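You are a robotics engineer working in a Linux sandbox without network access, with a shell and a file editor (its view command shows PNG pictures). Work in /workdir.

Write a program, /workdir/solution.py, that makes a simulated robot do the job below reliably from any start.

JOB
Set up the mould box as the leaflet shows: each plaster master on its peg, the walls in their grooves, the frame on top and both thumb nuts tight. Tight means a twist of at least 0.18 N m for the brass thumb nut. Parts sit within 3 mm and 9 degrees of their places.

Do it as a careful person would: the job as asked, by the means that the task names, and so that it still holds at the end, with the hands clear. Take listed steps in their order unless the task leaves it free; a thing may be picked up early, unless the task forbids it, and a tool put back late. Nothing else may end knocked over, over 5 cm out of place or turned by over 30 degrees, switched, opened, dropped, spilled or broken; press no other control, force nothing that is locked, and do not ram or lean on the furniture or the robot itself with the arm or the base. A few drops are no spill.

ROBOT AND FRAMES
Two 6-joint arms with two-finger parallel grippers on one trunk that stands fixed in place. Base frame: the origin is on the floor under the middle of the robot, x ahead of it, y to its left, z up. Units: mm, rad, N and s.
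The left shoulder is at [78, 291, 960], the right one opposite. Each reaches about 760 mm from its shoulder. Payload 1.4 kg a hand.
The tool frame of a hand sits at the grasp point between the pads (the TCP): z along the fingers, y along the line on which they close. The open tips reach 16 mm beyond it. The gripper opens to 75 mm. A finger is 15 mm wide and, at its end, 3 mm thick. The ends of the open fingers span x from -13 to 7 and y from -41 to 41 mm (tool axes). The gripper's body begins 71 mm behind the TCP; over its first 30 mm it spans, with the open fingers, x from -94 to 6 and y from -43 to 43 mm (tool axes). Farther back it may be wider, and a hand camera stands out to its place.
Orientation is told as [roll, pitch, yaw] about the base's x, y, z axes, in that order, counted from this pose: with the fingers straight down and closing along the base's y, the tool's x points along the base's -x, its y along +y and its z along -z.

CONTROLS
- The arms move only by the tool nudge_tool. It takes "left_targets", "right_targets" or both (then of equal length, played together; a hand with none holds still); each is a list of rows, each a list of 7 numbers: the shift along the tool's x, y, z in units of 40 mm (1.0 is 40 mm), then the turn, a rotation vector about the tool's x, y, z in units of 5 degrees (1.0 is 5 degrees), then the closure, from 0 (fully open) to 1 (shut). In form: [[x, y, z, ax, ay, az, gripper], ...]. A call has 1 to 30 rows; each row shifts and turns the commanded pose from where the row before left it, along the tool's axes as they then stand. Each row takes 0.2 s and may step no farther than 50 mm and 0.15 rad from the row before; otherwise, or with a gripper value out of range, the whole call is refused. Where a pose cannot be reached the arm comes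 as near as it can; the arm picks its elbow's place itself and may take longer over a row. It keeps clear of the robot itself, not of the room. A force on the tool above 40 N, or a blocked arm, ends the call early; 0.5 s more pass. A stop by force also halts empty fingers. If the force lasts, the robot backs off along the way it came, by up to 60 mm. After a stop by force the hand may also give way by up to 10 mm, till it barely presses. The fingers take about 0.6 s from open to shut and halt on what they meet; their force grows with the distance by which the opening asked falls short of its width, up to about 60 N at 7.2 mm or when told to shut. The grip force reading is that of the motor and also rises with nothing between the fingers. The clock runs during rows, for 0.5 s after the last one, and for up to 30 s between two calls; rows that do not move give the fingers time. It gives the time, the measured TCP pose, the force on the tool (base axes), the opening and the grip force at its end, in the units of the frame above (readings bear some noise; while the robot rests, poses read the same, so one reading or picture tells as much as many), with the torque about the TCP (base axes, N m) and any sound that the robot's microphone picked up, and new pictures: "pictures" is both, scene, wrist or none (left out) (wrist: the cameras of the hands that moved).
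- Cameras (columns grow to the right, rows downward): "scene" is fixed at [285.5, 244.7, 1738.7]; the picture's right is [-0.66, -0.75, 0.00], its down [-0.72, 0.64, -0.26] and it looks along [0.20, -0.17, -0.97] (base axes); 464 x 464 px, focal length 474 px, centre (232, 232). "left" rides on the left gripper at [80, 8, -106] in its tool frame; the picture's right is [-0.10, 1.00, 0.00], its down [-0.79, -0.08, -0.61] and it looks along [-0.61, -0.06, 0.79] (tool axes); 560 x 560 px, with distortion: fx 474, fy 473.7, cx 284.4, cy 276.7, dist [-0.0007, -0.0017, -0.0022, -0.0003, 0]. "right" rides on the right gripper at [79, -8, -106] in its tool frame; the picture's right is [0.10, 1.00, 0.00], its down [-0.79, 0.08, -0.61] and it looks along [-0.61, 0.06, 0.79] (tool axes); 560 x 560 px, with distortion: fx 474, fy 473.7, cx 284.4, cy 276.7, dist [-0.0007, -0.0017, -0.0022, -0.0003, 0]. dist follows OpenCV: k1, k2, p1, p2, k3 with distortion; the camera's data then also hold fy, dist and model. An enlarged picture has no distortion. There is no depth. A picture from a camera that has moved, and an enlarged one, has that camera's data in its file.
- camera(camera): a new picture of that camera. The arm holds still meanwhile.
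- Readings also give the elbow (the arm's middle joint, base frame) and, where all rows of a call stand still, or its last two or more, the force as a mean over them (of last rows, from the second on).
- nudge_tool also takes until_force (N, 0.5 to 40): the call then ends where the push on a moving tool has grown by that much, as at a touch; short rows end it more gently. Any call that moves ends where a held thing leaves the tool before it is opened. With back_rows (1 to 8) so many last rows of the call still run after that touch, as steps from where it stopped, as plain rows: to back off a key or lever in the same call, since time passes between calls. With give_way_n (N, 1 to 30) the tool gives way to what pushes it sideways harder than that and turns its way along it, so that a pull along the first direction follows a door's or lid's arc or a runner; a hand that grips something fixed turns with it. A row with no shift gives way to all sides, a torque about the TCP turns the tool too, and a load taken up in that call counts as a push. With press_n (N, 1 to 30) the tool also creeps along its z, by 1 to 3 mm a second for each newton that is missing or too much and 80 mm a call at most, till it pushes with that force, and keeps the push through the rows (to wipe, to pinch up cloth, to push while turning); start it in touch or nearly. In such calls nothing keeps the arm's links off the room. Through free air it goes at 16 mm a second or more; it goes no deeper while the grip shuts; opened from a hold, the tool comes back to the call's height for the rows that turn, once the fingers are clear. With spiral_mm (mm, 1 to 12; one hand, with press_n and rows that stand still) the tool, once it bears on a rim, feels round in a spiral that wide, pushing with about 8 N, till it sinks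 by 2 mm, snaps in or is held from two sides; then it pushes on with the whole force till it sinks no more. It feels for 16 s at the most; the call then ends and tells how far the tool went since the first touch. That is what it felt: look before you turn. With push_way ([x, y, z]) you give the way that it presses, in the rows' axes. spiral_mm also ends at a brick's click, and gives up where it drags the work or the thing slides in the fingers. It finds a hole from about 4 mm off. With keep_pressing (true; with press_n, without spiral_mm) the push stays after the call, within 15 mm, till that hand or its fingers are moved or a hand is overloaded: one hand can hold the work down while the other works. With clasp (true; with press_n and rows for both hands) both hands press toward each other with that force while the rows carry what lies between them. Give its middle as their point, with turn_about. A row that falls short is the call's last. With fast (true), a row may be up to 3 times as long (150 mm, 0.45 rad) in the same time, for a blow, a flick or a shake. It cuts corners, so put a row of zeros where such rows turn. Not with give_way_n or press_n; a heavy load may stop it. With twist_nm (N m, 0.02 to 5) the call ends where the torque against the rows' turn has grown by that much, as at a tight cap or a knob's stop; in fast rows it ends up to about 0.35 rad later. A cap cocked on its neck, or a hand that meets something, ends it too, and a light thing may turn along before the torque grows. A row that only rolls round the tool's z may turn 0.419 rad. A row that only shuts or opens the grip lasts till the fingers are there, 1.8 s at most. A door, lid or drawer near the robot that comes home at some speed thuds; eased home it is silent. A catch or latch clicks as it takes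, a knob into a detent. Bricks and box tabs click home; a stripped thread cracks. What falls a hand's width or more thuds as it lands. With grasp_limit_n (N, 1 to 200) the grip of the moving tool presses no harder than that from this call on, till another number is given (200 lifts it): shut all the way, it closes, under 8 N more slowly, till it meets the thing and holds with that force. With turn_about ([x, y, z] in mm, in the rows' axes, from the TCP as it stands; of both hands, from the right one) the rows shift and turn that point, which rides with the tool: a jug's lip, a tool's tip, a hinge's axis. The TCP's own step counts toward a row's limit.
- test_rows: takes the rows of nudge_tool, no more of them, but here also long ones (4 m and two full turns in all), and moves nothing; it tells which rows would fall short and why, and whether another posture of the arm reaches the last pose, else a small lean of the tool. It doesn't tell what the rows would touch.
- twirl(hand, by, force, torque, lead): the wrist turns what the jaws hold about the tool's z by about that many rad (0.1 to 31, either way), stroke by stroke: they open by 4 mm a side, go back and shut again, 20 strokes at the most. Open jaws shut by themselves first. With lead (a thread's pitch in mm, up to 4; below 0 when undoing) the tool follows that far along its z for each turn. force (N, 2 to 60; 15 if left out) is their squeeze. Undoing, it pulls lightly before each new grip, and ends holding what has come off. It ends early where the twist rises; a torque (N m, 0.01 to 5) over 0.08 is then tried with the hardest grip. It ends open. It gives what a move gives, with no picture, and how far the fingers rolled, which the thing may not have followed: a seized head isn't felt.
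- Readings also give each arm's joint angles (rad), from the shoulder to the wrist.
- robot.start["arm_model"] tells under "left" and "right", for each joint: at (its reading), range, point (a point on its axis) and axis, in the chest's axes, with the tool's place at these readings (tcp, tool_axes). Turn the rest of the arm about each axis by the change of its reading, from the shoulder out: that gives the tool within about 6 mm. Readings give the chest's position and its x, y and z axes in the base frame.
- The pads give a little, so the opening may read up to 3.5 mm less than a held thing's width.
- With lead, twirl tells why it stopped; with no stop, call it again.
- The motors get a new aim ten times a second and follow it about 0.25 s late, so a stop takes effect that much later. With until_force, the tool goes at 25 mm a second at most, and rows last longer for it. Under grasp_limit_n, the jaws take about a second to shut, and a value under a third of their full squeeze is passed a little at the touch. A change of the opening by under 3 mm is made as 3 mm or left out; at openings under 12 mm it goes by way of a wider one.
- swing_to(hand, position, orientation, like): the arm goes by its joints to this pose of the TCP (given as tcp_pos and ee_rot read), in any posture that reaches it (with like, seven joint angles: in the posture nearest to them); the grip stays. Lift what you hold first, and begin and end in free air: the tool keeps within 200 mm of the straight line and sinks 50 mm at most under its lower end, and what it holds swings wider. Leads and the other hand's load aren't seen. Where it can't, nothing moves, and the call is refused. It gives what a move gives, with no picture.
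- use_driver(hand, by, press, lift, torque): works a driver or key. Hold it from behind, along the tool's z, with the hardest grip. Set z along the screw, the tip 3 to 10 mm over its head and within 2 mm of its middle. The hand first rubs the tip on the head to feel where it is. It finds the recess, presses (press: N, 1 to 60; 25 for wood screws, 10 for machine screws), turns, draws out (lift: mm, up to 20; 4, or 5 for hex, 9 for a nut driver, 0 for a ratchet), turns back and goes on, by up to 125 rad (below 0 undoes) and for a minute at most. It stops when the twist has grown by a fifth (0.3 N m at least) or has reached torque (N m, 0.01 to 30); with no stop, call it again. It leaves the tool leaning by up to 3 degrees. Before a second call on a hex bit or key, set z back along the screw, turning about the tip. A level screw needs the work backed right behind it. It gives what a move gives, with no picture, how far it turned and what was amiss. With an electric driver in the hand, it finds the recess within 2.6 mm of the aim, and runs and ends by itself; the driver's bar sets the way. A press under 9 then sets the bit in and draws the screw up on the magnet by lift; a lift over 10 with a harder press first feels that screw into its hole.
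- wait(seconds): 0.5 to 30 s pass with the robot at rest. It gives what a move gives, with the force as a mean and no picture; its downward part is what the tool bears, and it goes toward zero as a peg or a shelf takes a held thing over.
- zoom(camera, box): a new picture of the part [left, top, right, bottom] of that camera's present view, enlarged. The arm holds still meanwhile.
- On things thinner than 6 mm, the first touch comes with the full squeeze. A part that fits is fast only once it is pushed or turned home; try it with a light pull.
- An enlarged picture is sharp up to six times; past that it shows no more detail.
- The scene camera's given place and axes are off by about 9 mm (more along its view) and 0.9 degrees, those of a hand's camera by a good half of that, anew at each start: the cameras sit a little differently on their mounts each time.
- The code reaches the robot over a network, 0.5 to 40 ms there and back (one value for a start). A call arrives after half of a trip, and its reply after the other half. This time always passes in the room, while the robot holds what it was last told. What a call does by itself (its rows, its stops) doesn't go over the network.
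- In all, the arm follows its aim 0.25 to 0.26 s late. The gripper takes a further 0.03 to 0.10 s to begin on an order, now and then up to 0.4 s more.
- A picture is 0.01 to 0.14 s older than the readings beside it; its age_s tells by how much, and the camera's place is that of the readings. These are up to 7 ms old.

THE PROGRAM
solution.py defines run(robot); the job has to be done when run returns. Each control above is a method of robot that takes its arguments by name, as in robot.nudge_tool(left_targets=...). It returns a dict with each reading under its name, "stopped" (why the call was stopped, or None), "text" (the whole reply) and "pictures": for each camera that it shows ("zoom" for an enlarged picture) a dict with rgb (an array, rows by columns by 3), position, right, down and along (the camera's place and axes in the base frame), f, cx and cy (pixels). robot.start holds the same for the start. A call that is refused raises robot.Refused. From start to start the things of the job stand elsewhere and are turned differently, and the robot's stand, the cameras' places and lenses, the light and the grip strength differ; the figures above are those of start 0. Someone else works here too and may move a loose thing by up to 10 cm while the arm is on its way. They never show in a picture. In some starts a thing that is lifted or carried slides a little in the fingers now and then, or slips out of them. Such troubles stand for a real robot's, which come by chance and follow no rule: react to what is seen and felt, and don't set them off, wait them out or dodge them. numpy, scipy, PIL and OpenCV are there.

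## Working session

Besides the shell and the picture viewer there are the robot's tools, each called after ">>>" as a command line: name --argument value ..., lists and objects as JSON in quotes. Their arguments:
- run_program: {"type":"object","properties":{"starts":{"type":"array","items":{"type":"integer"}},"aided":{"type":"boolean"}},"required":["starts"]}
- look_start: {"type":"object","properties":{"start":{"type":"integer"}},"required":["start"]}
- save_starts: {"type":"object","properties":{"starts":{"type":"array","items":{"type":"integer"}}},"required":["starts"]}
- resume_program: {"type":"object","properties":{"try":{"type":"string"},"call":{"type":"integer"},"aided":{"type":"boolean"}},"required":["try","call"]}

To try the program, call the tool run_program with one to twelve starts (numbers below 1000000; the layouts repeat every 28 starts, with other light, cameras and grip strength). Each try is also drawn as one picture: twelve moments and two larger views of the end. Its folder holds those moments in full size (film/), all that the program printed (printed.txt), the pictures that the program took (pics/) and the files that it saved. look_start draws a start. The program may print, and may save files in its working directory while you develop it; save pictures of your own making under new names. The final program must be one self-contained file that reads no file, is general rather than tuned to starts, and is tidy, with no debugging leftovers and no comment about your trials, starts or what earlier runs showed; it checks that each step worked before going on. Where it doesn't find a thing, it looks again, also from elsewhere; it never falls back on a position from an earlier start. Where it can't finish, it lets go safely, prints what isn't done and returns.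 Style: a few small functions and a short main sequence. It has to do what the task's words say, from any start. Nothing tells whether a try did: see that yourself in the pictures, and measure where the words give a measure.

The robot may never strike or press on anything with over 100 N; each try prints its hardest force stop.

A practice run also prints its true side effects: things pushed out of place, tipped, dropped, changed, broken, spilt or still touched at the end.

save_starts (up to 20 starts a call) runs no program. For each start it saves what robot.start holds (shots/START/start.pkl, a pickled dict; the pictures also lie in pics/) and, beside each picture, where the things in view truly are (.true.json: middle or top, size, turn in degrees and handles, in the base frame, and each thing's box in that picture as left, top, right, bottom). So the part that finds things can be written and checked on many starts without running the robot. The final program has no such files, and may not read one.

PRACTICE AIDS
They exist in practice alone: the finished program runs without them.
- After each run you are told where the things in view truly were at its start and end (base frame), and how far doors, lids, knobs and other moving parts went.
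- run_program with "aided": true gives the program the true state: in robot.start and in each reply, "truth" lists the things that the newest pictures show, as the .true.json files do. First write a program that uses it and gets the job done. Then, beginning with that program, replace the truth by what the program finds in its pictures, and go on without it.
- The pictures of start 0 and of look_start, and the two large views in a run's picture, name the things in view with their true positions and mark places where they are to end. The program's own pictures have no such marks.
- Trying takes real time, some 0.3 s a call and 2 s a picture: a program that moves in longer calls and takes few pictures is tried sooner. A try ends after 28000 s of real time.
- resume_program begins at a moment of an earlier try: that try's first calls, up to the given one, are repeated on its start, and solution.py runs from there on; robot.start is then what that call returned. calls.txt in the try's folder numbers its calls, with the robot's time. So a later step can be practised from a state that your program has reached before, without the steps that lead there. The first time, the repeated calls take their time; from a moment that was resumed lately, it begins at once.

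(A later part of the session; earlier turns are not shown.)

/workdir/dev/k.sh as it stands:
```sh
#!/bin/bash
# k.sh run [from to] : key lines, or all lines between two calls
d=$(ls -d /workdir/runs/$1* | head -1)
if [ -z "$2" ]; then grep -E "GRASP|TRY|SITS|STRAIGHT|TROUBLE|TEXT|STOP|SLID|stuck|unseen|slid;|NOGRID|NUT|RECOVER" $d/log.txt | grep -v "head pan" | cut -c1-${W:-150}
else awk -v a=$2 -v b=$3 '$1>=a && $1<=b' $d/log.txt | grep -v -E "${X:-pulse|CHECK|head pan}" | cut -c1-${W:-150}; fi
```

>>> run_program --starts '[97,98,99,100,101,102,103,104,105,106,107,108]' --aided true

```text
start 97: the program ran to its end; ended at 1382 s after 909 calls; force stops 0; side effects: none; picture: runs/048_start97/film.png
truly, at the start (base frame, mm): grooved mould plate middle [344.0, 193.0, 776.0], turned -101.0 degrees; wall block master middle [497.0, 468.0, 749.0], turned -3.0 degrees; double step master middle [448.0, 499.0, 751.0], turned -179.0 degrees; fluted column master middle [704.0, -1.0, 752.0], turned -129.0 degrees; floor square master middle [620.0, 165.0, 746.0], turned 171.0 degrees; long mould wall middle [597.0, 382.0, 767.0], turned -83.0 degrees; short mould wall middle [514.0, 372.0, 767.0], turned -83.0 degrees; long mould wall middle [555.0, 377.0, 767.0], turned -83.0 degrees; short mould wall middle [472.0, 367.0, 767.0], turned -83.0 degrees; clamping frame middle [515.0, -75.0, 757.0], turned -85.0 degrees; brass thumb nut middle [474.0, 105.0, 747.0], turned -148.0 degrees; brass thumb nut middle [539.0, 206.0, 747.0], turned 151.0 degrees; ribbed parts rest middle [515.0, -75.0, 747.0], turned -85.0 degrees; slotted parts holder middle [535.0, 374.0, 749.0], turned -83.0 degrees; door middle [-150.0, 772.0, 999.0], turned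 to 0.0 degrees (shut 0.0, open 100.0)
truly, at the end (base frame, mm): grooved mould plate middle [344.0, 97.0, 776.0], turned -52.0 degrees; wall block master middle [342.0, 128.0, 763.0], turned 128.0 degrees; double step master middle [374.0, 84.0, 765.0], turned -52.0 degrees; fluted column master middle [344.0, 67.0, 766.0], turned -154.0 degrees; floor square master middle [315.0, 109.0, 760.0], turned -142.0 degrees; long mould wall middle [314.0, 74.0, 770.0], turned 128.0 degrees; short mould wall middle [309.0, 144.0, 770.0], turned -142.0 degrees; long mould wall middle [376.0, 121.0, 770.0], turned -52.0 degrees; short mould wall middle [381.0, 51.0, 770.0], turned -142.0 degrees; clamping frame middle [345.0, 97.0, 795.0], turned -52.0 degrees; brass thumb nut middle [295.0, 161.0, 805.0], turned 25.0 degrees; brass thumb nut middle [394.0, 33.0, 805.0], turned -155.0 degrees; slotted parts holder middle [524.0, 374.0, 749.0], turned -83.0 degrees
truly, parts that move: door turns from 0 (shut) to 100 (open) degrees: 0 at the start, 0 to 0 on the way, 0 at the end
The mould box is set up.

start 98: the program ran to its end; ended at 1456 s after 941 calls; force stops 0; side effects: none; picture: runs/048_start98/film.png
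truly, at the start (base frame, mm): grooved mould plate middle [555.0, 12.0, 776.0], turned -136.0 degrees; wall block master middle [415.0, -8.0, 749.0], turned -82.0 degrees; double step master middle [411.0, 242.0, 751.0], turned -5.0 degrees; fluted column master middle [364.0, -162.0, 752.0], turned -176.0 degrees; floor square master middle [367.0, -289.0, 746.0], turned -168.0 degrees; long mould wall middle [673.0, 258.0, 767.0], turned -87.0 degrees; short mould wall middle [589.0, 254.0, 767.0], turned -87.0 degrees; long mould wall middle [631.0, 256.0, 767.0], turned -87.0 degrees; short mould wall middle [547.0, 252.0, 767.0], turned -87.0 degrees; clamping frame middle [553.0, -223.0, 757.0], turned -120.0 degrees; brass thumb nut middle [335.0, 31.0, 747.0], turned -70.0 degrees; brass thumb nut middle [387.0, -108.0, 747.0], turned 165.0 degrees; ribbed parts rest middle [553.0, -223.0, 747.0], turned -120.0 degrees; door middle [-100.0, 622.0, 999.0], turned to 0.0 degrees (shut 0.0, open 100.0); slotted parts holder middle [610.0, 255.0, 749.0], turned -87.0 degrees
truly, at the end (base frame, mm): grooved mould plate middle [413.0, 46.0, 776.0], turned -111.0 degrees; wall block master middle [438.0, 64.0, 763.0], turned -111.0 degrees; double step master middle [417.0, 14.0, 765.0], turned -111.0 degrees; fluted column master middle [387.0, 30.0, 766.0], turned -134.0 degrees; floor square master middle [409.0, 78.0, 760.0], turned -21.0 degrees; long mould wall middle [377.0, 60.0, 770.0], turned 69.0 degrees; short mould wall middle [435.0, 101.0, 770.0], turned -22.0 degrees; long mould wall middle [450.0, 31.0, 770.0], turned -111.0 degrees; short mould wall middle [391.0, -9.0, 770.0], turned 159.0 degrees; clamping frame middle [414.0, 45.0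, 795.0], turned -111.0 degrees; brass thumb nut middle [443.0, 121.0, 805.0], turned 29.0 degrees; brass thumb nut middle [384.0, -30.0, 805.0], turned 42.0 degrees; ribbed parts rest middle [553.0, -223.0, 747.0], turned -120.0 degrees; slotted parts holder middle [597.0, 255.0, 749.0], turned -86.0 degrees
truly, parts that move: door turns from 0 (shut) to 100 (open) degrees: 0 at the start, 0 to 0 on the way, 0 at the end
The mould box is set up.

start 99: the program ran to its end; ended at 1489 s after 939 calls; force stops 0; side effects: none; picture: runs/048_start99/film.png
truly, at the start (base frame, mm): grooved mould plate middle [508.0, 93.0, 776.0], turned -91.0 degrees; wall block master middle [404.0, 90.0, 749.0], turned 133.0 degrees; double step master middle [361.0, 171.0, 751.0], turned 135.0 degrees; fluted column master middle [613.0, 145.0, 752.0], turned -90.0 degrees; floor square master middle [354.0, 96.0, 746.0], turned 70.0 degrees; long mould wall middle [493.0, 317.0, 767.0], turned -88.0 degrees; short mould wall middle [409.0, 314.0, 767.0], turned -88.0 degrees; long mould wall middle [451.0, 315.0, 767.0], turned -88.0 degrees; short mould wall middle [367.0, 312.0, 767.0], turned -88.0 degrees; clamping frame middle [529.0, -143.0, 757.0], turned -76.0 degrees; brass thumb nut middle [304.0, 90.0, 747.0], turned -28.0 degrees; brass thumb nut middle [387.0, 3.0, 747.0], turned 167.0 degrees; slotted parts holder middle [430.0, 314.0, 749.0], turned -88.0 degrees; ribbed parts rest middle [529.0, -143.0, 747.0], turned -76.0 degrees
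truly, at the end (base frame, mm): grooved mould plate middle [358.0, 13.0, 776.0], turned -153.0 degrees; wall block master middle [389.0, 10.0, 763.0], turned 29.0 degrees; floor square master middle [375.0, 41.0, 760.0], turned 117.0 degrees; long mould wall middle [340.0, 48.0, 770.0], turned 27.0 degrees; short mould wall middle [305.0, -14.0, 770.0], turned -63.0 degrees; long mould wall middle [375.0, -22.0, 770.0], turned -153.0 degrees; short mould wall middle [410.0, 40.0, 770.0], turned -63.0 degrees; clamping frame middle [357.0, 12.0, 795.0], turned 27.0 degrees; brass thumb nut middle [286.0, -24.0, 805.0], turned 145.0 degrees; brass thumb nut middle [430.0, 50.0, 805.0], turned -74.0 degrees; slotted parts holder middle [430.0, 314.0, 749.0], turned -88.0 degrees; ribbed parts rest middle [529.0, -143.0, 747.0], turned -76.0 degrees
The mould box is set up.

start 100: the program ran to its end; ended at 1403 s after 905 calls; force stops 0; side effects: none; picture: runs/048_start100/film.png
truly, at the start (base frame, mm): grooved mould plate middle [558.0, 102.0, 776.0], turned -94.0 degrees; wall block master middle [357.0, 204.0, 749.0], turned 13.0 degrees; double step master middle [366.0, 423.0, 751.0], turned -23.0 degrees; fluted column master middle [390.0, 71.0, 752.0], turned 140.0 degrees; floor square master middle [477.0, -54.0, 746.0], turned -133.0 degrees; long mould wall middle [581.0, 343.0, 767.0], turned -64.0 degrees; short mould wall middle [506.0, 306.0, 767.0], turned -64.0 degrees; long mould wall middle [543.0, 325.0, 767.0], turned -64.0 degrees; short mould wall middle [468.0, 287.0, 767.0], turned -64.0 degrees; clamping frame middle [496.0, -209.0, 757.0], turned -75.0 degrees; brass thumb nut middle [410.0, 191.0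, 747.0], turned 9.0 degrees; brass thumb nut middle [306.0, -9.0, 747.0], turned -82.0 degrees; ribbed parts rest middle [496.0, -209.0, 747.0], turned -75.0 degrees; slotted parts holder middle [525.0, 315.0, 749.0], turned -64.0 degrees
truly, at the end (base frame, mm): grooved mould plate middle [355.0, 9.0, 776.0], turned -144.0 degrees; wall block master middle [386.0, 10.0, 763.0], turned -145.0 degrees; double step master middle [341.0, -20.0, 765.0], turned -144.0 degrees; fluted column master middle [324.0, 10.0, 766.0], turned 53.0 degrees; floor square master middle [368.0, 38.0, 760.0], turned -144.0 degrees; long mould wall middle [333.0, 41.0, 770.0], turned 36.0 degrees; short mould wall middle [307.0, -26.0, 770.0], turned -54.0 degrees; long mould wall middle [378.0, -23.0, 770.0], turned -144.0 degrees; short mould wall middle [403.0, 43.0, 770.0], turned -54.0 degrees; clamping frame middle [356.0, 8.0, 795.0], turned 36.0 degrees; brass thumb nut middle [420.0, 56.0, 805.0], turned -59.0 degrees; brass thumb nut middle [289.0, -39.0, 805.0], turned 161.0 degrees; slotted parts holder middle [524.0, 315.0, 749.0], turned -64.0 degrees; ribbed parts rest middle [496.0, -209.0, 747.0], turned -75.0 degrees
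The mould box is set up.

start 101: the program ran to its end; ended at 1548 s after 972 calls; force stops 0; side effects: none; picture: runs/048_start101/film.png
truly, at the start (base frame, mm): grooved mould plate middle [477.0, 19.0, 776.0], turned 101.0 degrees; wall block master middle [267.0, 214.0, 749.0], turned -147.0 degrees; double step master middle [358.0, -37.0, 751.0], turned -169.0 degrees; fluted column master middle [317.0, 62.0, 752.0], turned 83.0 degrees; floor square master middle [248.0, -5.0, 746.0], turned 72.0 degrees; long mould wall middle [509.0, 278.0, 767.0], turned -57.0 degrees; short mould wall middle [439.0, 232.0, 767.0], turned -57.0 degrees; long mould wall middle [474.0, 255.0, 767.0], turned -57.0 degrees; short mould wall middle [404.0, 209.0, 767.0], turned -57.0 degrees; clamping frame middle [482.0, -266.0, 757.0], turned -82.0 degrees; brass thumb nut middle [268.0, -163.0, 747.0], turned -23.0 degrees; brass thumb nut middle [386.0, -186.0, 747.0], turned 138.0 degrees; slotted parts holder middle [456.0, 244.0, 749.0], turned -57.0 degrees; ribbed parts rest middle [482.0, -266.0, 747.0], turned -82.0 degrees
truly, at the end (base frame, mm): grooved mould plate middle [341.0, -23.0, 776.0], turned 35.0 degrees; double step master middle [355.0, 6.0, 765.0], turned 35.0 degrees; fluted column master middle [371.0, -24.0, 766.0], turned 67.0 degrees; long mould wall middle [363.0, -55.0, 770.0], turned -145.0 degrees; short mould wall middle [388.0, 12.0, 770.0], turned -55.0 degrees; long mould wall middle [318.0, 9.0, 770.0], turned 35.0 degrees; short mould wall middle [292.0, -56.0, 770.0], turned -54.0 degrees; clamping frame middle [340.0, -22.0, 795.0], turned -145.0 degrees; brass thumb nut middle [407.0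, 24.0, 805.0], turned -106.0 degrees; brass thumb nut middle [275.0, -70.0, 805.0], turned 26.0 degrees; slotted parts holder middle [456.0, 244.0, 749.0], turned -57.0 degrees; ribbed parts rest middle [482.0, -266.0, 747.0], turned -82.0 degrees
Trying again: the fingers missed the plate.
The mould box is set up.

start 102: the program ran to its end; ended at 1566 s after 1001 calls; force stops 0; side effects: none; picture: runs/048_start102/film.png
truly, at the start (base frame, mm): grooved mould plate middle [533.0, -59.0, 776.0], turned 89.0 degrees; wall block master middle [311.0, 122.0, 749.0], turned -146.0 degrees; double step master middle [369.0, -38.0, 751.0], turned -112.0 degrees; fluted column master middle [399.0, 26.0, 752.0], turned 44.0 degrees; floor square master middle [394.0, -257.0, 746.0], turned 126.0 degrees; long mould wall middle [584.0, 235.0, 767.0], turned -74.0 degrees; short mould wall middle [503.0, 211.0, 767.0], turned -74.0 degrees; long mould wall middle [544.0, 223.0, 767.0], turned -74.0 degrees; short mould wall middle [463.0, 200.0, 767.0], turned -74.0 degrees; clamping frame middle [621.0, -280.0, 757.0], turned -85.0 degrees; brass thumb nut middle [315.0, -261.0, 747.0], turned 147.0 degrees; brass thumb nut middle [338.0, -166.0, 747.0], turned 149.0 degrees; slotted parts holder middle [524.0, 217.0, 749.0], turned -74.0 degrees; ribbed parts rest middle [621.0, -280.0, 747.0], turned -85.0 degrees; door middle [-150.0, 572.0, 999.0], turned to 0.0 degrees (shut 0.0, open 100.0)
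truly, at the end (base frame, mm): grooved mould plate middle [352.0, -13.0, 776.0], turned 125.0 degrees; wall block master middle [353.0, -44.0, 763.0], turned 125.0 degrees; double step master middle [324.0, 1.0, 765.0], turned 125.0 degrees; fluted column master middle [354.0, 17.0, 766.0], turned 138.0 degrees; floor square master middle [381.0, -27.0, 760.0], turned -55.0 degrees; long mould wall middle [385.0, 9.0, 770.0], turned -55.0 degrees; short mould wall middle [387.0, -61.0, 770.0], turned -145.0 degrees; long mould wall middle [321.0, -35.0, 770.0], turned 125.0 degrees; short mould wall middle [319.0, 36.0, 770.0], turned 35.0 degrees; clamping frame middle [353.0, -13.0, 795.0], turned -55.0 degrees; brass thumb nut middle [306.0, 53.0, 805.0], turned 16.0 degrees; brass thumb nut middle [398.0, -80.0, 805.0], turned 37.0 degrees; slotted parts holder middle [513.0, 213.0, 749.0], turned -74.0 degrees; ribbed parts rest middle [621.0, -280.0, 747.0], turned -85.0 degrees
truly, parts that move: door turns from 0 (shut) to 100 (open) degrees: 0 at the start, 0 to 0 on the way, 0 at the end
Trying again: the right hand lost its load or met something.
The mould box is set up.

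start 103: the program ran to its end; ended at 1660 s after 1034 calls; force stops 0; side effects: none; picture: runs/048_start103/film.png
truly, at the start (base frame, mm): grooved mould plate middle [532.0, 79.0, 776.0], turned 34.0 degrees; wall block master middle [349.0, 44.0, 749.0], turned 156.0 degrees; double step master middle [507.0, 444.0, 751.0], turned 157.0 degrees; fluted column master middle [284.0, -195.0, 752.0], turned -65.0 degrees; floor square master middle [462.0, -97.0, 746.0], turned 94.0 degrees; long mould wall middle [464.0, 287.0, 767.0], turned -85.0 degrees; short mould wall middle [381.0, 279.0, 767.0], turned -85.0 degrees; long mould wall middle [423.0, 283.0, 767.0], turned -85.0 degrees; short mould wall middle [339.0, 276.0, 767.0], turned -85.0 degrees; clamping frame middle [590.0, -169.0, 757.0], turned -93.0 degrees; brass thumb nut middle [340.0, -56.0, 747.0], turned -73.0 degrees; brass thumb nut middle [339.0, 93.0, 747.0], turned -94.0 degrees; slotted parts holder middle [402.0, 281.0, 749.0], turned -85.0 degrees; ribbed parts rest middle [590.0, -169.0, 747.0], turned -93.0 degrees
truly, at the end (base frame, mm): grooved mould plate middle [358.0, -6.0, 776.0], turned 34.0 degrees; wall block master middle [328.0, -7.0, 763.0], turned -146.0 degrees; double step master middle [373.0, 22.0, 765.0], turned 34.0 degrees; fluted column master middle [389.0, -9.0, 766.0], turned -19.0 degrees; floor square master middle [344.0, -35.0, 760.0], turned 123.0 degrees; long mould wall middle [337.0, 27.0, 770.0], turned 34.0 degrees; short mould wall middle [407.0, 27.0, 770.0], turned -56.0 degrees; clamping frame middle [357.0, -6.0, 795.0], turned 34.0 degrees; brass thumb nut middle [291.0, -51.0, 805.0], turned -53.0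 degrees; brass thumb nut middle [426.0, 39.0, 805.0], turned 157.0 degrees; slotted parts holder middle [402.0, 281.0, 749.0], turned -85.0 degrees; ribbed parts rest middle [590.0, -169.0, 747.0], turned -93.0 degrees
Trying again: the thumb nut is not where it was.
Trying again: the fingers missed the plate.
The mould box is set up.

start 104: the program ran to its end; ended at 1551 s after 968 calls; force stops 0; side effects: none; picture: runs/048_start104/film.png
truly, at the start (base frame, mm): grooved mould plate middle [474.0, 91.0, 776.0], turned 102.0 degrees; wall block master middle [237.0, 155.0, 749.0], turned 120.0 degrees; double step master middle [278.0, 70.0, 751.0], turned -56.0 degrees; fluted column master middle [242.0, -113.0, 752.0], turned -36.0 degrees; floor square master middle [342.0, 13.0, 746.0], turned -129.0 degrees; long mould wall middle [524.0, 297.0, 767.0], turned -78.0 degrees; short mould wall middle [442.0, 280.0, 767.0], turned -78.0 degrees; long mould wall middle [483.0, 289.0, 767.0], turned -78.0 degrees; short mould wall middle [400.0, 272.0, 767.0], turned -78.0 degrees; clamping frame middle [509.0, -152.0, 757.0], turned -81.0 degrees; brass thumb nut middle [337.0, -103.0, 747.0], turned -24.0 degrees; brass thumb nut middle [308.0, -222.0, 747.0], turned -55.0 degrees; slotted parts holder middle [462.0, 285.0, 749.0], turned -78.0 degrees; ribbed parts rest middle [509.0, -152.0, 747.0], turned -81.0 degrees; leaflet middle [686.0, 140.0, 873.0], turned -90.0 degrees
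truly, at the end (base frame, mm): grooved mould plate middle [359.0, 51.0, 776.0], turned 138.0 degrees; wall block master middle [367.0, 21.0, 763.0], turned 138.0 degrees; double step master middle [328.0, 58.0, 765.0], turned 139.0 degrees; fluted column master middle [354.0, 81.0, 766.0], turned 45.0 degrees; floor square master middle [391.0, 45.0, 760.0], turned -41.0 degrees; long mould wall middle [333.0, 22.0, 770.0], turned 138.0 degrees; short mould wall middle [314.0, 89.0, 770.0], turned 49.0 degrees; long mould wall middle [386.0, 80.0, 770.0], turned -42.0 degrees; short mould wall middle [403.0, 11.0, 770.0], turned -131.0 degrees; clamping frame middle [360.0, 51.0, 795.0], turned -42.0 degrees; brass thumb nut middle [420.0, -3.0, 805.0], turned -69.0 degrees; brass thumb nut middle [299.0, 105.0, 805.0], turned 149.0 degrees; slotted parts holder middle [460.0, 284.0, 749.0], turned -78.0 degrees; ribbed parts rest middle [509.0, -152.0, 747.0], turned -81.0 degrees
Trying again: the floor square is not where it was.
The mould box is set up.

start 105: the program ran to its end; ended at 1463 s after 929 calls; force stops 0; side effects: none; picture: runs/048_start105/film.png
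truly, at the start (base frame, mm): grooved mould plate middle [311.0, 152.0, 776.0], turned -148.0 degrees; wall block master middle [237.0, 506.0, 749.0], turned -70.0 degrees; double step master middle [390.0, 541.0, 751.0], turned 20.0 degrees; fluted column master middle [485.0, 218.0, 752.0], turned 171.0 degrees; floor square master middle [272.0, -63.0, 746.0], turned -174.0 degrees; long mould wall middle [455.0, 375.0, 767.0], turned -102.0 degrees; short mould wall middle [373.0, 393.0, 767.0], turned -102.0 degrees; long mould wall middle [414.0, 384.0, 767.0], turned -102.0 degrees; short mould wall middle [332.0, 402.0, 767.0], turned -102.0 degrees; clamping frame middle [374.0, -124.0, 757.0], turned -84.0 degrees; brass thumb nut middle [459.0, 169.0, 747.0], turned -101.0 degrees; brass thumb nut middle [472.0, 35.0, 747.0], turned 5.0 degrees; slotted parts holder middle [394.0, 389.0, 749.0], turned -102.0 degrees; ribbed parts rest middle [374.0, -124.0, 747.0], turned -84.0 degrees; leaflet middle [688.0, 165.0, 873.0], turned -91.0 degrees
truly, at the end (base frame, mm): grooved mould plate middle [351.0, 127.0, 776.0], turned 164.0 degrees; wall block master middle [372.0, 103.0, 763.0], turned 163.0 degrees; double step master middle [320.0, 120.0, 765.0], turned 163.0 degrees; fluted column master middle [333.0, 151.0, 766.0], turned 151.0 degrees; floor square master middle [383.0, 134.0, 760.0], turned 164.0 degrees; long mould wall middle [362.0, 165.0, 770.0], turned -16.0 degrees; short mould wall middle [294.0, 144.0, 770.0], turned 74.0 degrees; long mould wall middle [340.0, 90.0, 770.0], turned 164.0 degrees; short mould wall middle [408.0, 111.0, 770.0], turned 74.0 degrees; clamping frame middle [352.0, 127.0, 795.0], turned -16.0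 degrees; brass thumb nut middle [429.0, 104.0, 805.0], turned -13.0 degrees; brass thumb nut middle [273.0, 150.0, 805.0], turned -19.0 degrees; slotted parts holder middle [394.0, 389.0, 749.0], turned -102.0 degrees; ribbed parts rest middle [374.0, -124.0, 747.0], turned -84.0 degrees
The mould box is set up.

start 106: the program ran to its end; ended at 1417 s after 890 calls; force stops 0; side effects: none; picture: runs/048_start106/film.png
truly, at the start (base frame, mm): grooved mould plate middle [553.0, 203.0, 776.0], turned -93.0 degrees; wall block master middle [422.0, 150.0, 749.0], turned 133.0 degrees; double step master middle [350.0, 464.0, 751.0], turned 178.0 degrees; fluted column master middle [492.0, -16.0, 752.0], turned 95.0 degrees; floor square master middle [409.0, 75.0, 746.0], turned -108.0 degrees; long mould wall middle [572.0, 432.0, 767.0], turned -90.0 degrees; short mould wall middle [488.0, 432.0, 767.0], turned -90.0 degrees; long mould wall middle [530.0, 432.0, 767.0], turned -90.0 degrees; short mould wall middle [446.0, 432.0, 767.0], turned -90.0 degrees; clamping frame middle [641.0, -17.0, 757.0], turned -79.0 degrees; brass thumb nut middle [495.0, 61.0, 747.0], turned 55.0 degrees; brass thumb nut middle [682.0, 132.0, 747.0], turned -164.0 degrees; slotted parts holder middle [509.0, 432.0, 749.0], turned -90.0 degrees; door middle [-100.0, 772.0, 999.0], turned to 0.0 degrees (shut 0.0, open 100.0); ribbed parts rest middle [641.0, -17.0, 747.0], turned -79.0 degrees
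truly, at the end (base frame, mm): grooved mould plate middle [417.0, 93.0, 776.0], turned -117.0 degrees; wall block master middle [444.0, 109.0, 763.0], turned 63.0 degrees; double step master middle [418.0, 62.0, 765.0], turned -117.0 degrees; fluted column master middle [389.0, 80.0, 766.0], turned -36.0 degrees; floor square master middle [416.0, 126.0, 760.0], turned -117.0 degrees; long mould wall middle [382.0, 111.0, 770.0], turned 63.0 degrees; short mould wall middle [390.0, 42.0, 770.0], turned 153.0 degrees; long mould wall middle [453.0, 75.0, 770.0], turned -117.0 degrees; short mould wall middle [444.0, 146.0, 770.0], turned 152.0 degrees; clamping frame middle [416.0, 93.0, 795.0], turned -117.0 degrees; brass thumb nut middle [455.0, 165.0, 805.0], turned 81.0 degrees; brass thumb nut middle [380.0, 21.0, 805.0], turned -86.0 degrees; slotted parts holder middle [508.0, 432.0, 749.0], turned -89.0 degrees
truly, parts that move: door turns from 0 (shut) to 100 (open) degrees: 0 at the start, 0 to 0 on the way, 0 at the end
The mould box is set up.

start 107: the program ran to its end; ended at 1557 s after 975 calls; force stops 0; side effects: none; picture: runs/048_start107/film.png
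truly, at the start (base frame, mm): grooved mould plate middle [538.0, 26.0, 776.0], turned 80.0 degrees; wall block master middle [383.0, 114.0, 749.0], turned -115.0 degrees; double step master middle [368.0, -1.0, 751.0], turned -161.0 degrees; fluted column master middle [336.0, 57.0, 752.0], turned -20.0 degrees; floor square master middle [398.0, -156.0, 746.0], turned -67.0 degrees; long mould wall middle [584.0, 226.0, 767.0], turned -98.0 degrees; short mould wall middle [501.0, 237.0, 767.0], turned -98.0 degrees; long mould wall middle [542.0, 232.0, 767.0], turned -98.0 degrees; short mould wall middle [459.0, 243.0, 767.0], turned -98.0 degrees; clamping frame middle [541.0, -202.0, 757.0], turned -83.0 degrees; brass thumb nut middle [364.0, -322.0, 747.0], turned -2.0 degrees; brass thumb nut middle [339.0, -205.0, 747.0], turned -53.0 degrees; slotted parts holder middle [522.0, 235.0, 749.0], turned -98.0 degrees; ribbed parts rest middle [541.0, -202.0, 747.0], turned -83.0 degrees
truly, at the end (base frame, mm): grooved mould plate middle [359.0, 7.0, 776.0], turned 118.0 degrees; wall block master middle [356.0, -24.0, 763.0], turned -62.0 degrees; double step master middle [332.0, 25.0, 765.0], turned 118.0 degrees; fluted column master middle [364.0, 37.0, 766.0], turned -51.0 degrees; floor square master middle [386.0, -11.0, 760.0], turned 28.0 degrees; long mould wall middle [392.0, 26.0, 770.0], turned -62.0 degrees; short mould wall middle [387.0, -45.0, 770.0], turned -152.0 degrees; short mould wall middle [330.0, 59.0, 770.0], turned 28.0 degrees; clamping frame middle [358.0, 7.0, 795.0], turned -62.0 degrees; brass thumb nut middle [397.0, -65.0, 805.0], turned 66.0 degrees; brass thumb nut middle [320.0, 78.0, 805.0], turned -65.0 degrees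; slotted parts holder middle [509.0, 237.0, 749.0], turned -97.0 degrees; ribbed parts rest middle [541.0, -202.0, 747.0], turned -83.0 degrees
Trying again: the double step is not where it was.
The mould box is set up.

start 108: the program ran to its end; ended at 1578 s after 1002 calls; force stops 0; side effects: none; picture: runs/048_start108/film.png
truly, at the start (base frame, mm): grooved mould plate middle [420.0, 143.0, 776.0], turned 23.0 degrees; wall block master middle [213.0, 362.0, 749.0], turned 170.0 degrees; double step master middle [218.0, 268.0, 751.0], turned -128.0 degrees; fluted column master middle [567.0, -83.0, 752.0], turned 79.0 degrees; floor square master middle [228.0, 144.0, 746.0], turned -8.0 degrees; long mould wall middle [498.0, 424.0, 767.0], turned -83.0 degrees; short mould wall middle [414.0, 414.0, 767.0], turned -83.0 degrees; long mould wall middle [456.0, 419.0, 767.0], turned -83.0 degrees; short mould wall middle [373.0, 409.0, 767.0], turned -83.0 degrees; clamping frame middle [458.0, -103.0, 757.0], turned -86.0 degrees; brass thumb nut middle [265.0, 77.0, 747.0], turned 103.0 degrees; brass thumb nut middle [313.0, -14.0, 747.0], turned -35.0 degrees; ribbed parts rest middle [458.0, -103.0, 747.0], turned -86.0 degrees; slotted parts holder middle [435.0, 417.0, 749.0], turned -83.0 degrees; leaflet middle [673.0, 164.0, 873.0], turned -89.0 degrees
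truly, at the end (base frame, mm): grooved mould plate middle [423.0, 144.0, 776.0], turned 21.0 degrees; wall block master middle [392.0, 150.0, 763.0], turned -159.0 degrees; double step master middle [443.0, 168.0, 765.0], turned 21.0 degrees; fluted column master middle [451.0, 135.0, 766.0], turned -80.0 degrees; long mould wall middle [408.0, 181.0, 770.0], turned 21.0 degrees; short mould wall middle [477.0, 166.0, 770.0], turned 111.0 degrees; long mould wall middle [437.0, 108.0, 770.0], turned -159.0 degrees; short mould wall middle [367.0, 123.0, 770.0], turned 111.0 degrees; clamping frame middle [422.0, 145.0, 795.0], turned -159.0 degrees; brass thumb nut middle [498.0, 173.0, 805.0], turned 135.0 degrees; brass thumb nut middle [347.0, 115.0, 805.0], turned -93.0 degrees; slotted parts holder middle [435.0, 417.0, 749.0], turned -83.0 degrees; ribbed parts rest middle [457.0, -101.0, 747.0], turned -85.0 degrees
Trying again: the double step is not where it was.
The mould box is set up.
```

```bash
cd /workdir; for s in 101 103; do echo == $s; n=$(grep "TROUBLE.*missed the plate" runs/048_start$s/log.txt | cut -d' ' -f1); X='CHECK|head pan' W=170 dev/k.sh 048_start$s $((n-22)) $n; grep -A1 "GRASP plate" runs/048_start$s/log.txt | grep GRASP; done; echo; grep -h -E "TROUBLE|STRAIGHT|STOP|TEXT|stuck" runs/048_*/log.txt | cut -c1-170 | head -50
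```

```text
== 101
122  go (1.6,0.8,1.5) (0,6,0,4,0,-5)
123  VIEW 37  (0.1,-0.8,0.2)
123  load double step (0,0,0) (0,0,0) ncc 0.86 0.86 T[-0.3,-1.9,-0.2 y0 t0]
124  go (2.2,1.7,-1.3) (-1,-2,-4,21,1,-1)
124   put at height -0.16 tilt 0.86
126  grip 41.3 -> 41.9 0.1
127  go (-1,-0.9,-0.9) (1,-4,1,-3,0,-1)
127 GRASP plate left cost 4.07 at (463.8,32.7) lean 0.0 to (320,-20)
129 right carry (270,-380,960) h 800.45 room 22.31 miss (1.9,-0.7,-0.6)
131 left carry (412,24,820) h 832.5 room 20.23 miss (2.3,1.7,-1.9)
132  VIEW 38  (-0.9,-0.9,-1.7)
132  sight plate (0,-0.1,0) (0,0,0) s 0.89 T[-0.9,-1.7,0.0 y0 t0]
133  go (1.3,0.2,-1.9) (0,-8,8,0,-4,0)
134  VIEW 39  (0.3,0.2,0.2)
134  sight plate (0,-0.1,0) (0,0,0) s 0.84 T[-0.8,-1.8,0.0 y0 t0]
135  pulse (1,0,-4.2) (0,7,0,-9,3,0) (2,-4,0,0,0,0)
136  pulse (-0.2,1.6,-2.8) (-2,6,0,0,0,0) (0,-4,0,0,0,0)
137  pulse (-0.6,0.7,-2.3) (0,0,6,-4,0,0) (0,0,-5,3,0,1)
138  pulse (-0.2,0.9,-2.2) (0,0,0,3,3,0) (0,0,0,6,2,0)
139  go (-1.8,0.9,-4.7) (0,-13,5,-5,5,1)
141  pulse (-1.7,1,-4.6) (0,10,0,0,-2,0) (1,-11,-1,2,3,0)
142  pulse (-1.7,1.5,-5.8) (0,12,0,-1,0,0) (0,-12,0,0,0,0)
143  pulse (-1.6,1.8,-5.7) (-2,12,0,0,-5,0) (0,-10,-4,4,4,0)
144  grip 0 -> 0.0 39.9
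144   grasp miss (1.5,-1.9,5.8) (0.8,0.2,0)
144 TROUBLE Lost('the fingers missed the plate')
127 GRASP plate left cost 4.07 at (463.8,32.7) lean 0.0 to (320,-20)
208 GRASP plate left cost 4.38 at (464.7,33) lean 0.0 to (320,-20)
== 103
201  go (2.8,1.3,2.2) (0,2,5,0,-4,3)
202  VIEW 59  (-0.3,0,0)
202  load thumb nut (0,0,0.5) (0,0,0) ncc 0.66 0.65 T[0.1,-0.6,0.8 y15 t1]
203  go (1.4,0.4,-2.3) (0,-3,-8,22,-4,1)
203   put at height 0.84 tilt 0.68
205  grip 42.0 -> 41.7 0.0
206  go (0.8,0.9,0.3) (0,-1,4,0,0,-1)
206 GRASP plate left cost 3.04 at (519.8,93.5) lean 0.0 to (340,0)
208 right carry (270,-380,960) h 801.69 room 25.0 miss (1.9,0.1,-1.2)
210 left carry (490,136,820) h 820.5 room 25.0 miss (1.5,-0.8,-3.8)
211  VIEW 60  (0.6,-0.3,-1.1)
211  sight plate (0,0,0) (0,0,0) s 0.95 T[0.1,-0.8,0.0 y-0 t0]
212  go (-0.1,0.2,-1.8) (2,-4,0,2,5,1)
213  VIEW 61  (-0.5,0.1,0.8)
213  sight plate (0,0,0) (0,0,-0.1) s 0.85 T[0.2,-0.8,0.0 y-0 t0]
214  pulse (0.5,0.1,-4.5) (0,8,0,-8,1,0) (1,-6,3,1,-1,0)
215  pulse (0.9,0.7,-2.4) (-1,0,0,-2,0,0) (1,0,-1,-3,2,0)
216  pulse (-1.1,0.7,-2.5) (0,0,6,-3,1,0) (0,0,-7,3,-1,0)
217  pulse (-1.3,0.6,-2.3) (0,0,6,-3,0,0) (0,0,0,0,0,0)
218  go (-3.2,1.3,-5.2) (0,-12,0,-4,1,1)
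220  pulse (-3,1.6,-4.3) (0,9,0,5,3,0) (0,-14,4,-3,-3,0)
221  pulse (-2.3,1.3,-5.7) (0,12,0,0,3,0) (0,-11,-2,0,-3,0)
222  pulse (-2.8,1.4,-5.7) (0,12,0,2,2,0) (1,-8,-8,4,-3,0)
223  grip 0 -> 0.0 38.4
223   grasp miss (1,3.4,5.8) (-0.8,0.1,-0.1)
223 TROUBLE Lost('the fingers missed the plate')
206 GRASP plate left cost 3.04 at (519.8,93.5) lean 0.0 to (340,0)
288 GRASP plate left cost 3.6 at (521,91.1) lean 0.0 to (340,0)

323   stuck at 1.96 (0.5,0.6,1.9)
358 STRAIGHTEN long wall 0.16
144 TROUBLE Lost('the fingers missed the plate')
398 STRAIGHTEN long wall 0.21
452   stuck at 3.69 (-0.8,-0.2,3.6)
462   stuck at 3.85 (-0.5,0.5,3.6)
499 TEXT nudge_tool ['stopped in row 6 (right hand): the held thing left the tool; the commanded pose is now the measured one']
499 STOP
500 TROUBLE Lost('the right hand lost its load or met something')
67 TROUBLE Lost('the thumb nut is not where it was')
223 TROUBLE Lost('the fingers missed the plate')
455 STRAIGHTEN long wall 0.2
104 TROUBLE Lost('the floor square is not where it was')
426   stuck at 3.58 (2.2,-0.4,3.4)
366   stuck at 2.83 (1.6,0,2.6)
373   stuck at 1.76 (-0.1,-0.2,1.6)
338   stuck at 1.63 (-0.4,-0.2,1.6)
181 TROUBLE Lost('the double step is not where it was')
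315   stuck at 1.96 (-0.5,-0.1,1.9)
325   stuck at 6.31 (0.4,-1.4,6.2)
117 TROUBLE Lost('the double step is not where it was')
410 STRAIGHTEN long wall 0.2
474 STRAIGHTEN long wall 0.2
368 STRAIGHTEN long wall 0.15
379 STRAIGHTEN long wall 0.33
429   stuck at 2.34 (-0.7,-0.1,2.3)
168   stuck at 2.2 (0.2,-0.1,2.2)
178   stuck at 6.21 (-0.3,2.9,6)
222   stuck at 3.18 (0.3,-0.7,3.2)
333 STRAIGHTEN long wall 0.23
374 STRAIGHTEN long wall 0.2
437 STRAIGHTEN long wall 0.2
```

```bash
cd /workdir; for f in runs/047_*/log.txt runs/048_*/log.txt; do awk -v f=$f '/GRASP plate/{p=1;l=$0} p&&/ grip 0/{g=$0} p&&/grasp miss/{print substr(f,6,13), l, "|", g, "|", $0; p=0}' $f | sed 's/GRASP plate//; s/cost [0-9.]* //; s/  */ /g' | cut -c1-170; done
```

```text
047_start85/l 60 left at (453.2,122.8) lean 0.0 to (420,120) | 77 grip 0 -> 0.0 44.7 | 77 grasp miss (3.3,-3.5,5.7) (0.5,0.5,0.1)
047_start85/l 139 left at (454.4,123.5) lean 0.0 to (420,120) | 152 grip 0 -> 19.4 57.5 | 152 grasp miss (0.6,-0.4,0.9) (0,0.3,0)
047_start86/l 130 left at (545.2,106.7) lean 0.0 to (400,120) | 141 grip 0 -> 19.4 52.3 | 141 grasp miss (0.6,0,1) (0.1,0.1,-0.2)
047_start88/l 86 left at (413.2,100.6) lean 0.0 to (340,100) | 99 grip 0 -> 19.1 53.5 | 99 grasp miss (-0.3,0.5,0.5) (-0.1,0.1,-0.1)
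047_start89/l 62 left at (453.7,145.6) lean 0.0 to (340,60) | 76 grip 0 -> 19.2 51.1 | 76 grasp miss (0.8,0.2,0.9) (-0.1,0.3,-0.1)
047_start90/l 106 left at (513.2,41.8) lean 0.0 to (400,80) | 115 grip 0 -> 19.2 54.1 | 115 grasp miss (-0.3,1.1,-0.4) (-0.2,0,0.1)
047_start91/l 111 left at (540.8,143.1) lean 0.0 to (400,80) | 125 grip 0 -> 19.2 51.1 | 125 grasp miss (-0.2,0,0.1) (0.1,0.1,-0.1)
047_start92/l 215 left at (584.9,66) lean 0.55 to (400,100) | 223 grip 0 -> 35.3 49.6 | 223 grasp miss (-1.2,-0.3,-0.1) (0,-0.1,-0.1)
047_start93/l 101 left at (437.3,69.8) lean 0.0 to (340,60) | 111 grip 0 -> 19.1 51.3 | 111 grasp miss (0.2,0.5,0.9) (0.1,0.2,-0.1)
047_start94/l 60 left at (352.3,158.1) lean 0.0 to (340,120) | 74 grip 0 -> 19.2 55.0 | 74 grasp miss (-0.1,-0.3,-0.2) (0,0,0)
047_start95/l 62 left at (504.5,168.3) lean 0.0 to (420,100) | 73 grip 0 -> 19.2 50.7 | 73 grasp miss (-0.1,0,0) (0.2,-0.2,0)
047_start96/l 60 left at (452.7,156.4) lean 0.0 to (400,100) | 71 grip 0 -> 19.3 55.8 | 71 grasp miss (-0.9,-0.5,0.7) (0,-0.1,-0.1)
048_start100/ 131 left at (545.5,116.7) lean 0.0 to (340,20) | 147 grip 0 -> 19.2 53.6 | 147 grasp miss (0.2,0.1,-0.2) (-0.4,0.2,0)
048_start101/ 127 left at (463.8,32.7) lean 0.0 to (320,-20) | 144 grip 0 -> 0.0 39.9 | 144 grasp miss (1.5,-1.9,5.8) (0.8,0.2,0)
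048_start101/ 208 left at (464.7,33) lean 0.0 to (320,-20) | 222 grip 0 -> 19.3 52.1 | 222 grasp miss (-0.2,0.2,0.1) (0,0.1,-0.1)
048_start102/ 110 right at (520.7,-46.1) lean 0.0 to (340,0) | 128 grip 0 -> 19.2 53.8 | 128 grasp miss (-1.2,-0.5,0.1) (-0.1,-0.1,-0.1)
048_start103/ 206 left at (519.8,93.5) lean 0.0 to (340,0) | 223 grip 0 -> 0.0 38.4 | 223 grasp miss (1,3.4,5.8) (-0.8,0.1,-0.1)
048_start103/ 288 left at (521,91.1) lean 0.0 to (340,0) | 304 grip 0 -> 19.2 49.9 | 304 grasp miss (0.7,-0.7,0.2) (-0.1,0,0.1)
048_start104/ 202 left at (460.4,105.7) lean 0.0 to (340,60) | 211 grip 0 -> 19.2 56.3 | 211 grasp miss (1,-0.6,0.3) (0.2,0.3,-0.1)
048_start105/ 88 left at (296.8,168) lean 0.0 to (340,140) | 98 grip 0 -> 19.1 58.8 | 98 grasp miss (0.2,0.4,0.8) (-0.1,0.3,0)
048_start105/ 104 left at (334.3,145.3) lean 0.0 to (340,140) | 115 grip 0 -> 19.1 58.7 | 115 grasp miss (0,0.4,0.5) (-0.2,0.4,0.1)
048_start105/ 121 left at (334.4,144.5) lean 0.0 to (340,140) | 130 grip 0 -> 19.1 58.8 | 130 grasp miss (0.6,-0.8,0.5) (0,0.1,0.1)
048_start106/ 127 left at (542,219.7) lean 0.0 to (400,100) | 138 grip 0 -> 19.2 51.9 | 138 grasp miss (0.7,-0.8,-0.6) (0.3,0,0.1)
048_start107/ 129 left at (525.9,40.3) lean 0.0 to (340,20) | 141 grip 0 -> 19.2 51.5 | 141 grasp miss (-1,0.4,0.4) (-0.3,0,0.2)
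048_start97/l 60 left at (331.6,209.9) lean 0.0 to (340,100) | 71 grip 0 -> 19.2 51.2 | 71 grasp miss (-0.4,1.5,-1.2) (-0.3,-0.1,0)
048_start98/l 109 left at (543.6,26.4) lean 0.0 to (400,60) | 124 grip 0 -> 19.2 58.7 | 124 grasp miss (0.3,0.2,0.6) (0.4,-0.1,-0.3)
048_start99/l 132 left at (495.3,108.5) lean 0.0 to (340,20) | 141 grip 0 -> 19.3 60.2 | 141 grasp miss (-0.2,-0.3,0.8) (0.1,-0.2,-0.1)
```

View /workdir/runs/048_start102/film.png

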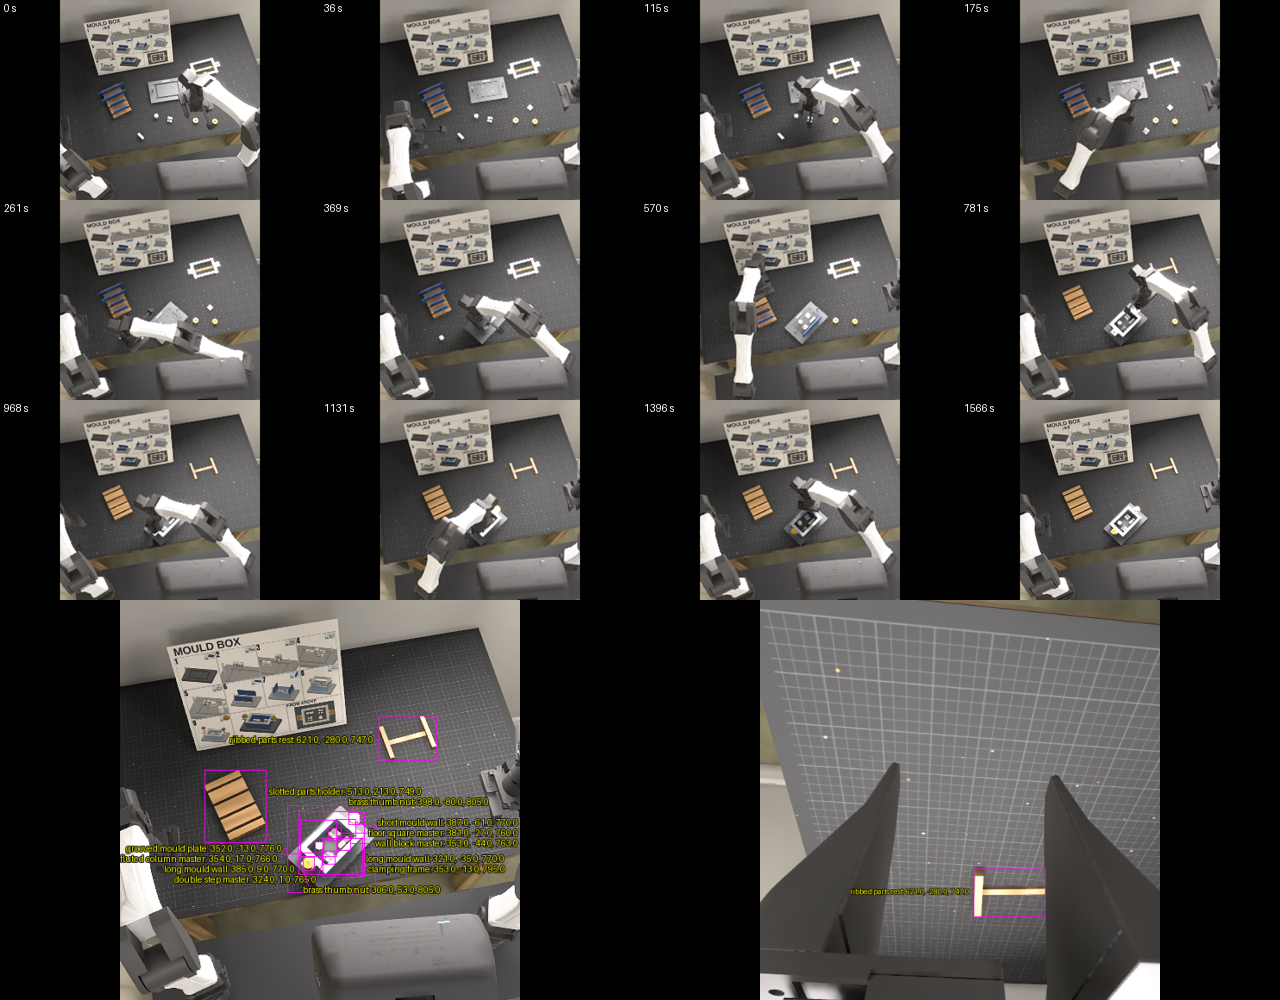

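```bash
cd /workdir; W=170 dev/k.sh 048_start102 485 640 | grep -v " VIEW\| go \|carry\|there" | head -60; for f in runs/048_*/log.txt; do echo $f $(grep -c "TRY [1-9]" $f) $(grep -c NOGRID $f) $(grep -c "SLID" $f) "| sits max" $(grep SITS $f | awk -F'[()]' '{split($2,a,","); d=sqrt(a[1]^2+a[2]^2); if(d>m)m=d; if(a[3]>z)z=a[3]} END{print m, z}') $(grep -c "SITS.*False" $f) "| nuts" $(grep "NUT turns" $f | tail -2 | awk '{print $4}'); done; grep -h "TRY [3-9]" runs/048_*/log.txt | cut -c1-150
```

```text
486  grip 32.2 -> 31.6 0.0
487 SEATED thumb nut
488  sight plate (0.1,-0.1,0) (0,0,0) s 0.91 T[-0.4,-2.3,0.0 y-0 t0]
488  sight thumb nut (-0.1,0.1,0.6) (-0.2,-0.5,-1.4) s 0.81 T[-0.5,-1.8,1.1 y-11 t0]
488   SITS thumb nut True (0.1,0,0.6) (-0.3,0.5,-1.4) T[-0.5,-1.8,1.1 y-11 t0]
488 GRASP thumb nut right cost 0.36 at (302,-247.5) lean 0.0 to (293.2,66.6)
491  sight thumb nut (0.1,-0.1,0) (0,0,1.2) s 0.84 T[-0.5,-1.9,0.5 y13 t0]
494  sight thumb nut (0,0,0) (0,0,1.7) s 0.89 T[-0.6,-1.8,0.5 y15 t0]
497  grip 0 -> 25.7 20.7
497   grasp miss (-0.3,-1,1.2) (0.1,-0.2,0.3)
498  sight thumb nut (-0.1,-0.1,-0.2) (0.3,-0.1,0) s 0.93 T[-0.6,-1.5,-0.6 y15 t0]
499 TEXT nudge_tool ['stopped in row 6 (right hand): the held thing left the tool; the commanded pose is now the measured one']
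499 STOP
500 TROUBLE Lost('the right hand lost its load or met something')
502  grip 23.1 -> 23.2 0.0
505  grip 12.0 -> 11.9 0.0
536 left mount (0.2,-0.2,0.2)
564 right mount (0,0,0.1)
564  found thumb nut 0.83 T[-0.1,-2.1,0.5 y10 t0]
564   spots [(314.0, -255.0, 748.0, 0.68), (522.0, 229.0, 769.0, 0.08), (532.0, 195.0, 769.0, 0.08)]
576   spots [(306.0, -259.0, 748.0, 0.49), (328.0, -273.0, 748.0, 0.04), (132.0, -475.0, 748.0, 0.0)]
576 INSPECT thumb nut (302,-240,748) 0.89 tilt 1.05 (314,-260.3,747.8) T[-0.0,-2.3,0.8 y-15 t0]
576 GRASP thumb nut right cost 0.36 at (301.8,-244.9) lean 0.0 to (293.3,66.6)
579  sight thumb nut (-0.1,0.1,0) (0,0,-0.5) s 0.88 T[0.0,-2.2,0.5 y15 t0]
581  sight thumb nut (0,0,0) (0,0,-0.3) s 0.87 T[0.0,-2.2,0.5 y15 t0]
585  grip 0 -> 25.7 20.9
585   grasp miss (1.6,0.5,0.2) (-0.3,0.7,-0.1)
586  sight thumb nut (0.2,0.2,0.2) (0,0,0) s 0.78 T[0.1,-2.5,-0.4 y15 t0]
588  load thumb nut (0,0,0) (0,0,0) ncc 0.53 0.53 T[0.1,-1.7,-0.2 y15 t0]
591  load thumb nut (0,0,-0.5) (0,0,0) ncc 0.25 0.24 T[0.1,-2.3,0.1 y14 t1]
591  load thumb nut (0.1,0,0.1) (0,0,0) s 0.72 T[0.2,-2.3,0.7 y14 t1]
591  sight plate (0,0,0) (0,0,0.1) s 0.69 T[-0.3,-2.4,0.0 y-0 t0]
593  load thumb nut (0,0,0.5) (0,0,0) ncc 0.68 0.68 T[-0.3,-2.1,0.9 y15 t0]
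593  sight plate (0,0,0) (0,0,0) s 0.7 T[-0.3,-2.3,0.0 y-0 t0]
598   before (0.8,-0.4,12.2) (-0.2,-0.4,0.1)
599   landed (0.3,0.1,2.7) (-0.1,-0.2,0) 5.2
600  load thumb nut (0,0,0) (0,0,0) ncc 0.53 0.53 T[0.2,-2.6,0.6 y15 t1]
600  sight plate (0,0,0) (0,0,0) s 0.71 T[-0.3,-2.3,0.0 y-0 t0]
600   TRY 0 thumb nut (0.5,0.3,2.1) (0,-0.3,0.1) depth 5.8 F (0.7,1.3,-0.1)
601   down (-0.2,0.1,0.2) (0.1,-0.2,0.2) F (1.1,1.1,0.1)
603  grip 32.2 -> 32.7 0.0
604 SEATED thumb nut
605  sight plate (0,-0.1,0) (0,0,0) s 0.69 T[-0.3,-2.3,0.0 y-0 t0]
605  sight thumb nut (0.1,0.1,0.2) (-0.2,-0.4,0.1) s 0.71 T[-0.3,-2.5,0.7 y15 t0]
605   SITS thumb nut True (0.1,-0.2,0.2) (-0.2,0.4,0.1) T[-0.3,-2.5,0.7 y15 t0]
605 NUT left 1.3 -2.8
610  sight plate (0,-0.1,0) (0,0,-0.3) s 0.82 T[-0.3,-2.4,0.0 y-1 t0]
613  sight plate (-0.1,-0.2,0) (0,0,0) s 0.8 T[-0.4,-2.6,0.0 y-1 t0]
613  sight thumb nut (-0.4,0.1,0) (0,0,0.4) s 0.85 T[-0.5,-2.7,0.5 y15 t0]
613 nut nut [306.0, 54.0, 811.0] 80.0 tilt 0 [804.0, 819.0] plate ([352.0, -13.0], 125.0) tool (1.3,-0.8,22) q5 1.95 F (-0.2,0.3,-0.2) Mz 0.00 t 996.0
616  grip 0 -> 25.7 53.4
625   NUT turns 0.65 depth 16.8 F (-0.8,-2.6,9.5) idle 0.09 (-1,-6,0,0,1,0,0)
627  grip 50.0 -> 49.7 0.0
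630  sight plate (0.6,-0.2,0) (0,0,-0.1) s 0.74 T[-0.2,-2.7,0.0 y-1 t0]
630  sight thumb nut (-0.3,0.1,0) (0,0,5.4) s 0.81 T[-0.0,-1.7,-0.2 y13 t0]
630 nut nut [306.0, 53.0, 811.0] -153.0 tilt 0 [803.0, 818.0] plate ([352.0, -13.0], 125.0) tool (0.3,-0.7,20.2) q5 1.95 F (2.3,-1.4,-0.2) Mz -0.03 t 1021.9
631  grip 0 -> 25.4 54.1
640   NUT turns 1.31 depth 18.8 F (-0.8,-2.9,9.7) idle 0.09 (2,-1,0,-3,-3,2,0)
runs/048_start100/log.txt 3 1 12 | sits max 0.5 0.3 0 | nuts 6.2 6.25
runs/048_start101/log.txt 3 3 0 | sits max 1.21655 0.4 0 | nuts 6.27 6.3
runs/048_start102/log.txt 4 0 9 | sits max 0.806226 0.6 0 | nuts 6.2 6.28
runs/048_start103/log.txt 0 9 1 | sits max 0.728011 0.2 0 | nuts 6.23 6.35
runs/048_start104/log.txt 4 5 0 | sits max 1.0198 0.1 0 | nuts 6.18 6.28
runs/048_start105/log.txt 4 1 0 | sits max 1.06301 0.2 0 | nuts 6.23 6.3
runs/048_start106/log.txt 0 3 5 | sits max 1 0.4 0 | nuts 6.23 6.33
runs/048_start107/log.txt 0 0 3 | sits max 0.67082 0.5 0 | nuts 6.2 6.33
runs/048_start108/log.txt 5 2 6 | sits max 0.728011 0.4 0 | nuts 6.2 6.37
runs/048_start97/log.txt 5 2 4 | sits max 0.806226 0.2 0 | nuts 6.24 6.25
runs/048_start98/log.txt 1 6 1 | sits max 0.640312 0.5 0 | nuts 6.23 6.28
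runs/048_start99/log.txt 1 0 15 | sits max 1.08167 0.3 0 | nuts 6.23 6.33
322   TRY 3 long wall (0.8,0.5,2.2) (0.1,-0.1,0.1) depth 3.76 F (-2.8,1.9,0.4)
276   TRY 3 wall block (0.3,-0.2,1.7) (-0.1,-0.1,0) depth 4.23 F (-1.4,0.7,0)
212   TRY 3 double step (-0.2,0.2,0.3) (0.2,0,0) depth 5.66 F (1.3,0,0.4)
561   TRY 3 thumb nut (0.3,0.6,3.9) (0.3,-0.1,-0.1) depth 4.04 F (0.2,1.3,-0.4)
488   TRY 3 thumb nut (0.2,0,-0.3) (0.2,-0.1,-0.2) depth 8.2 F (-1.3,0.1,2.7)
330   TRY 3 column (0,-0.1,-0.5) (0.1,0,-0.3) depth 6.46 F (1.4,-1.8,3.5)
524   TRY 3 thumb nut (-0.3,0,3.1) (0,0,-0.2) depth 4.88 F (2,-0.2,-1)
```

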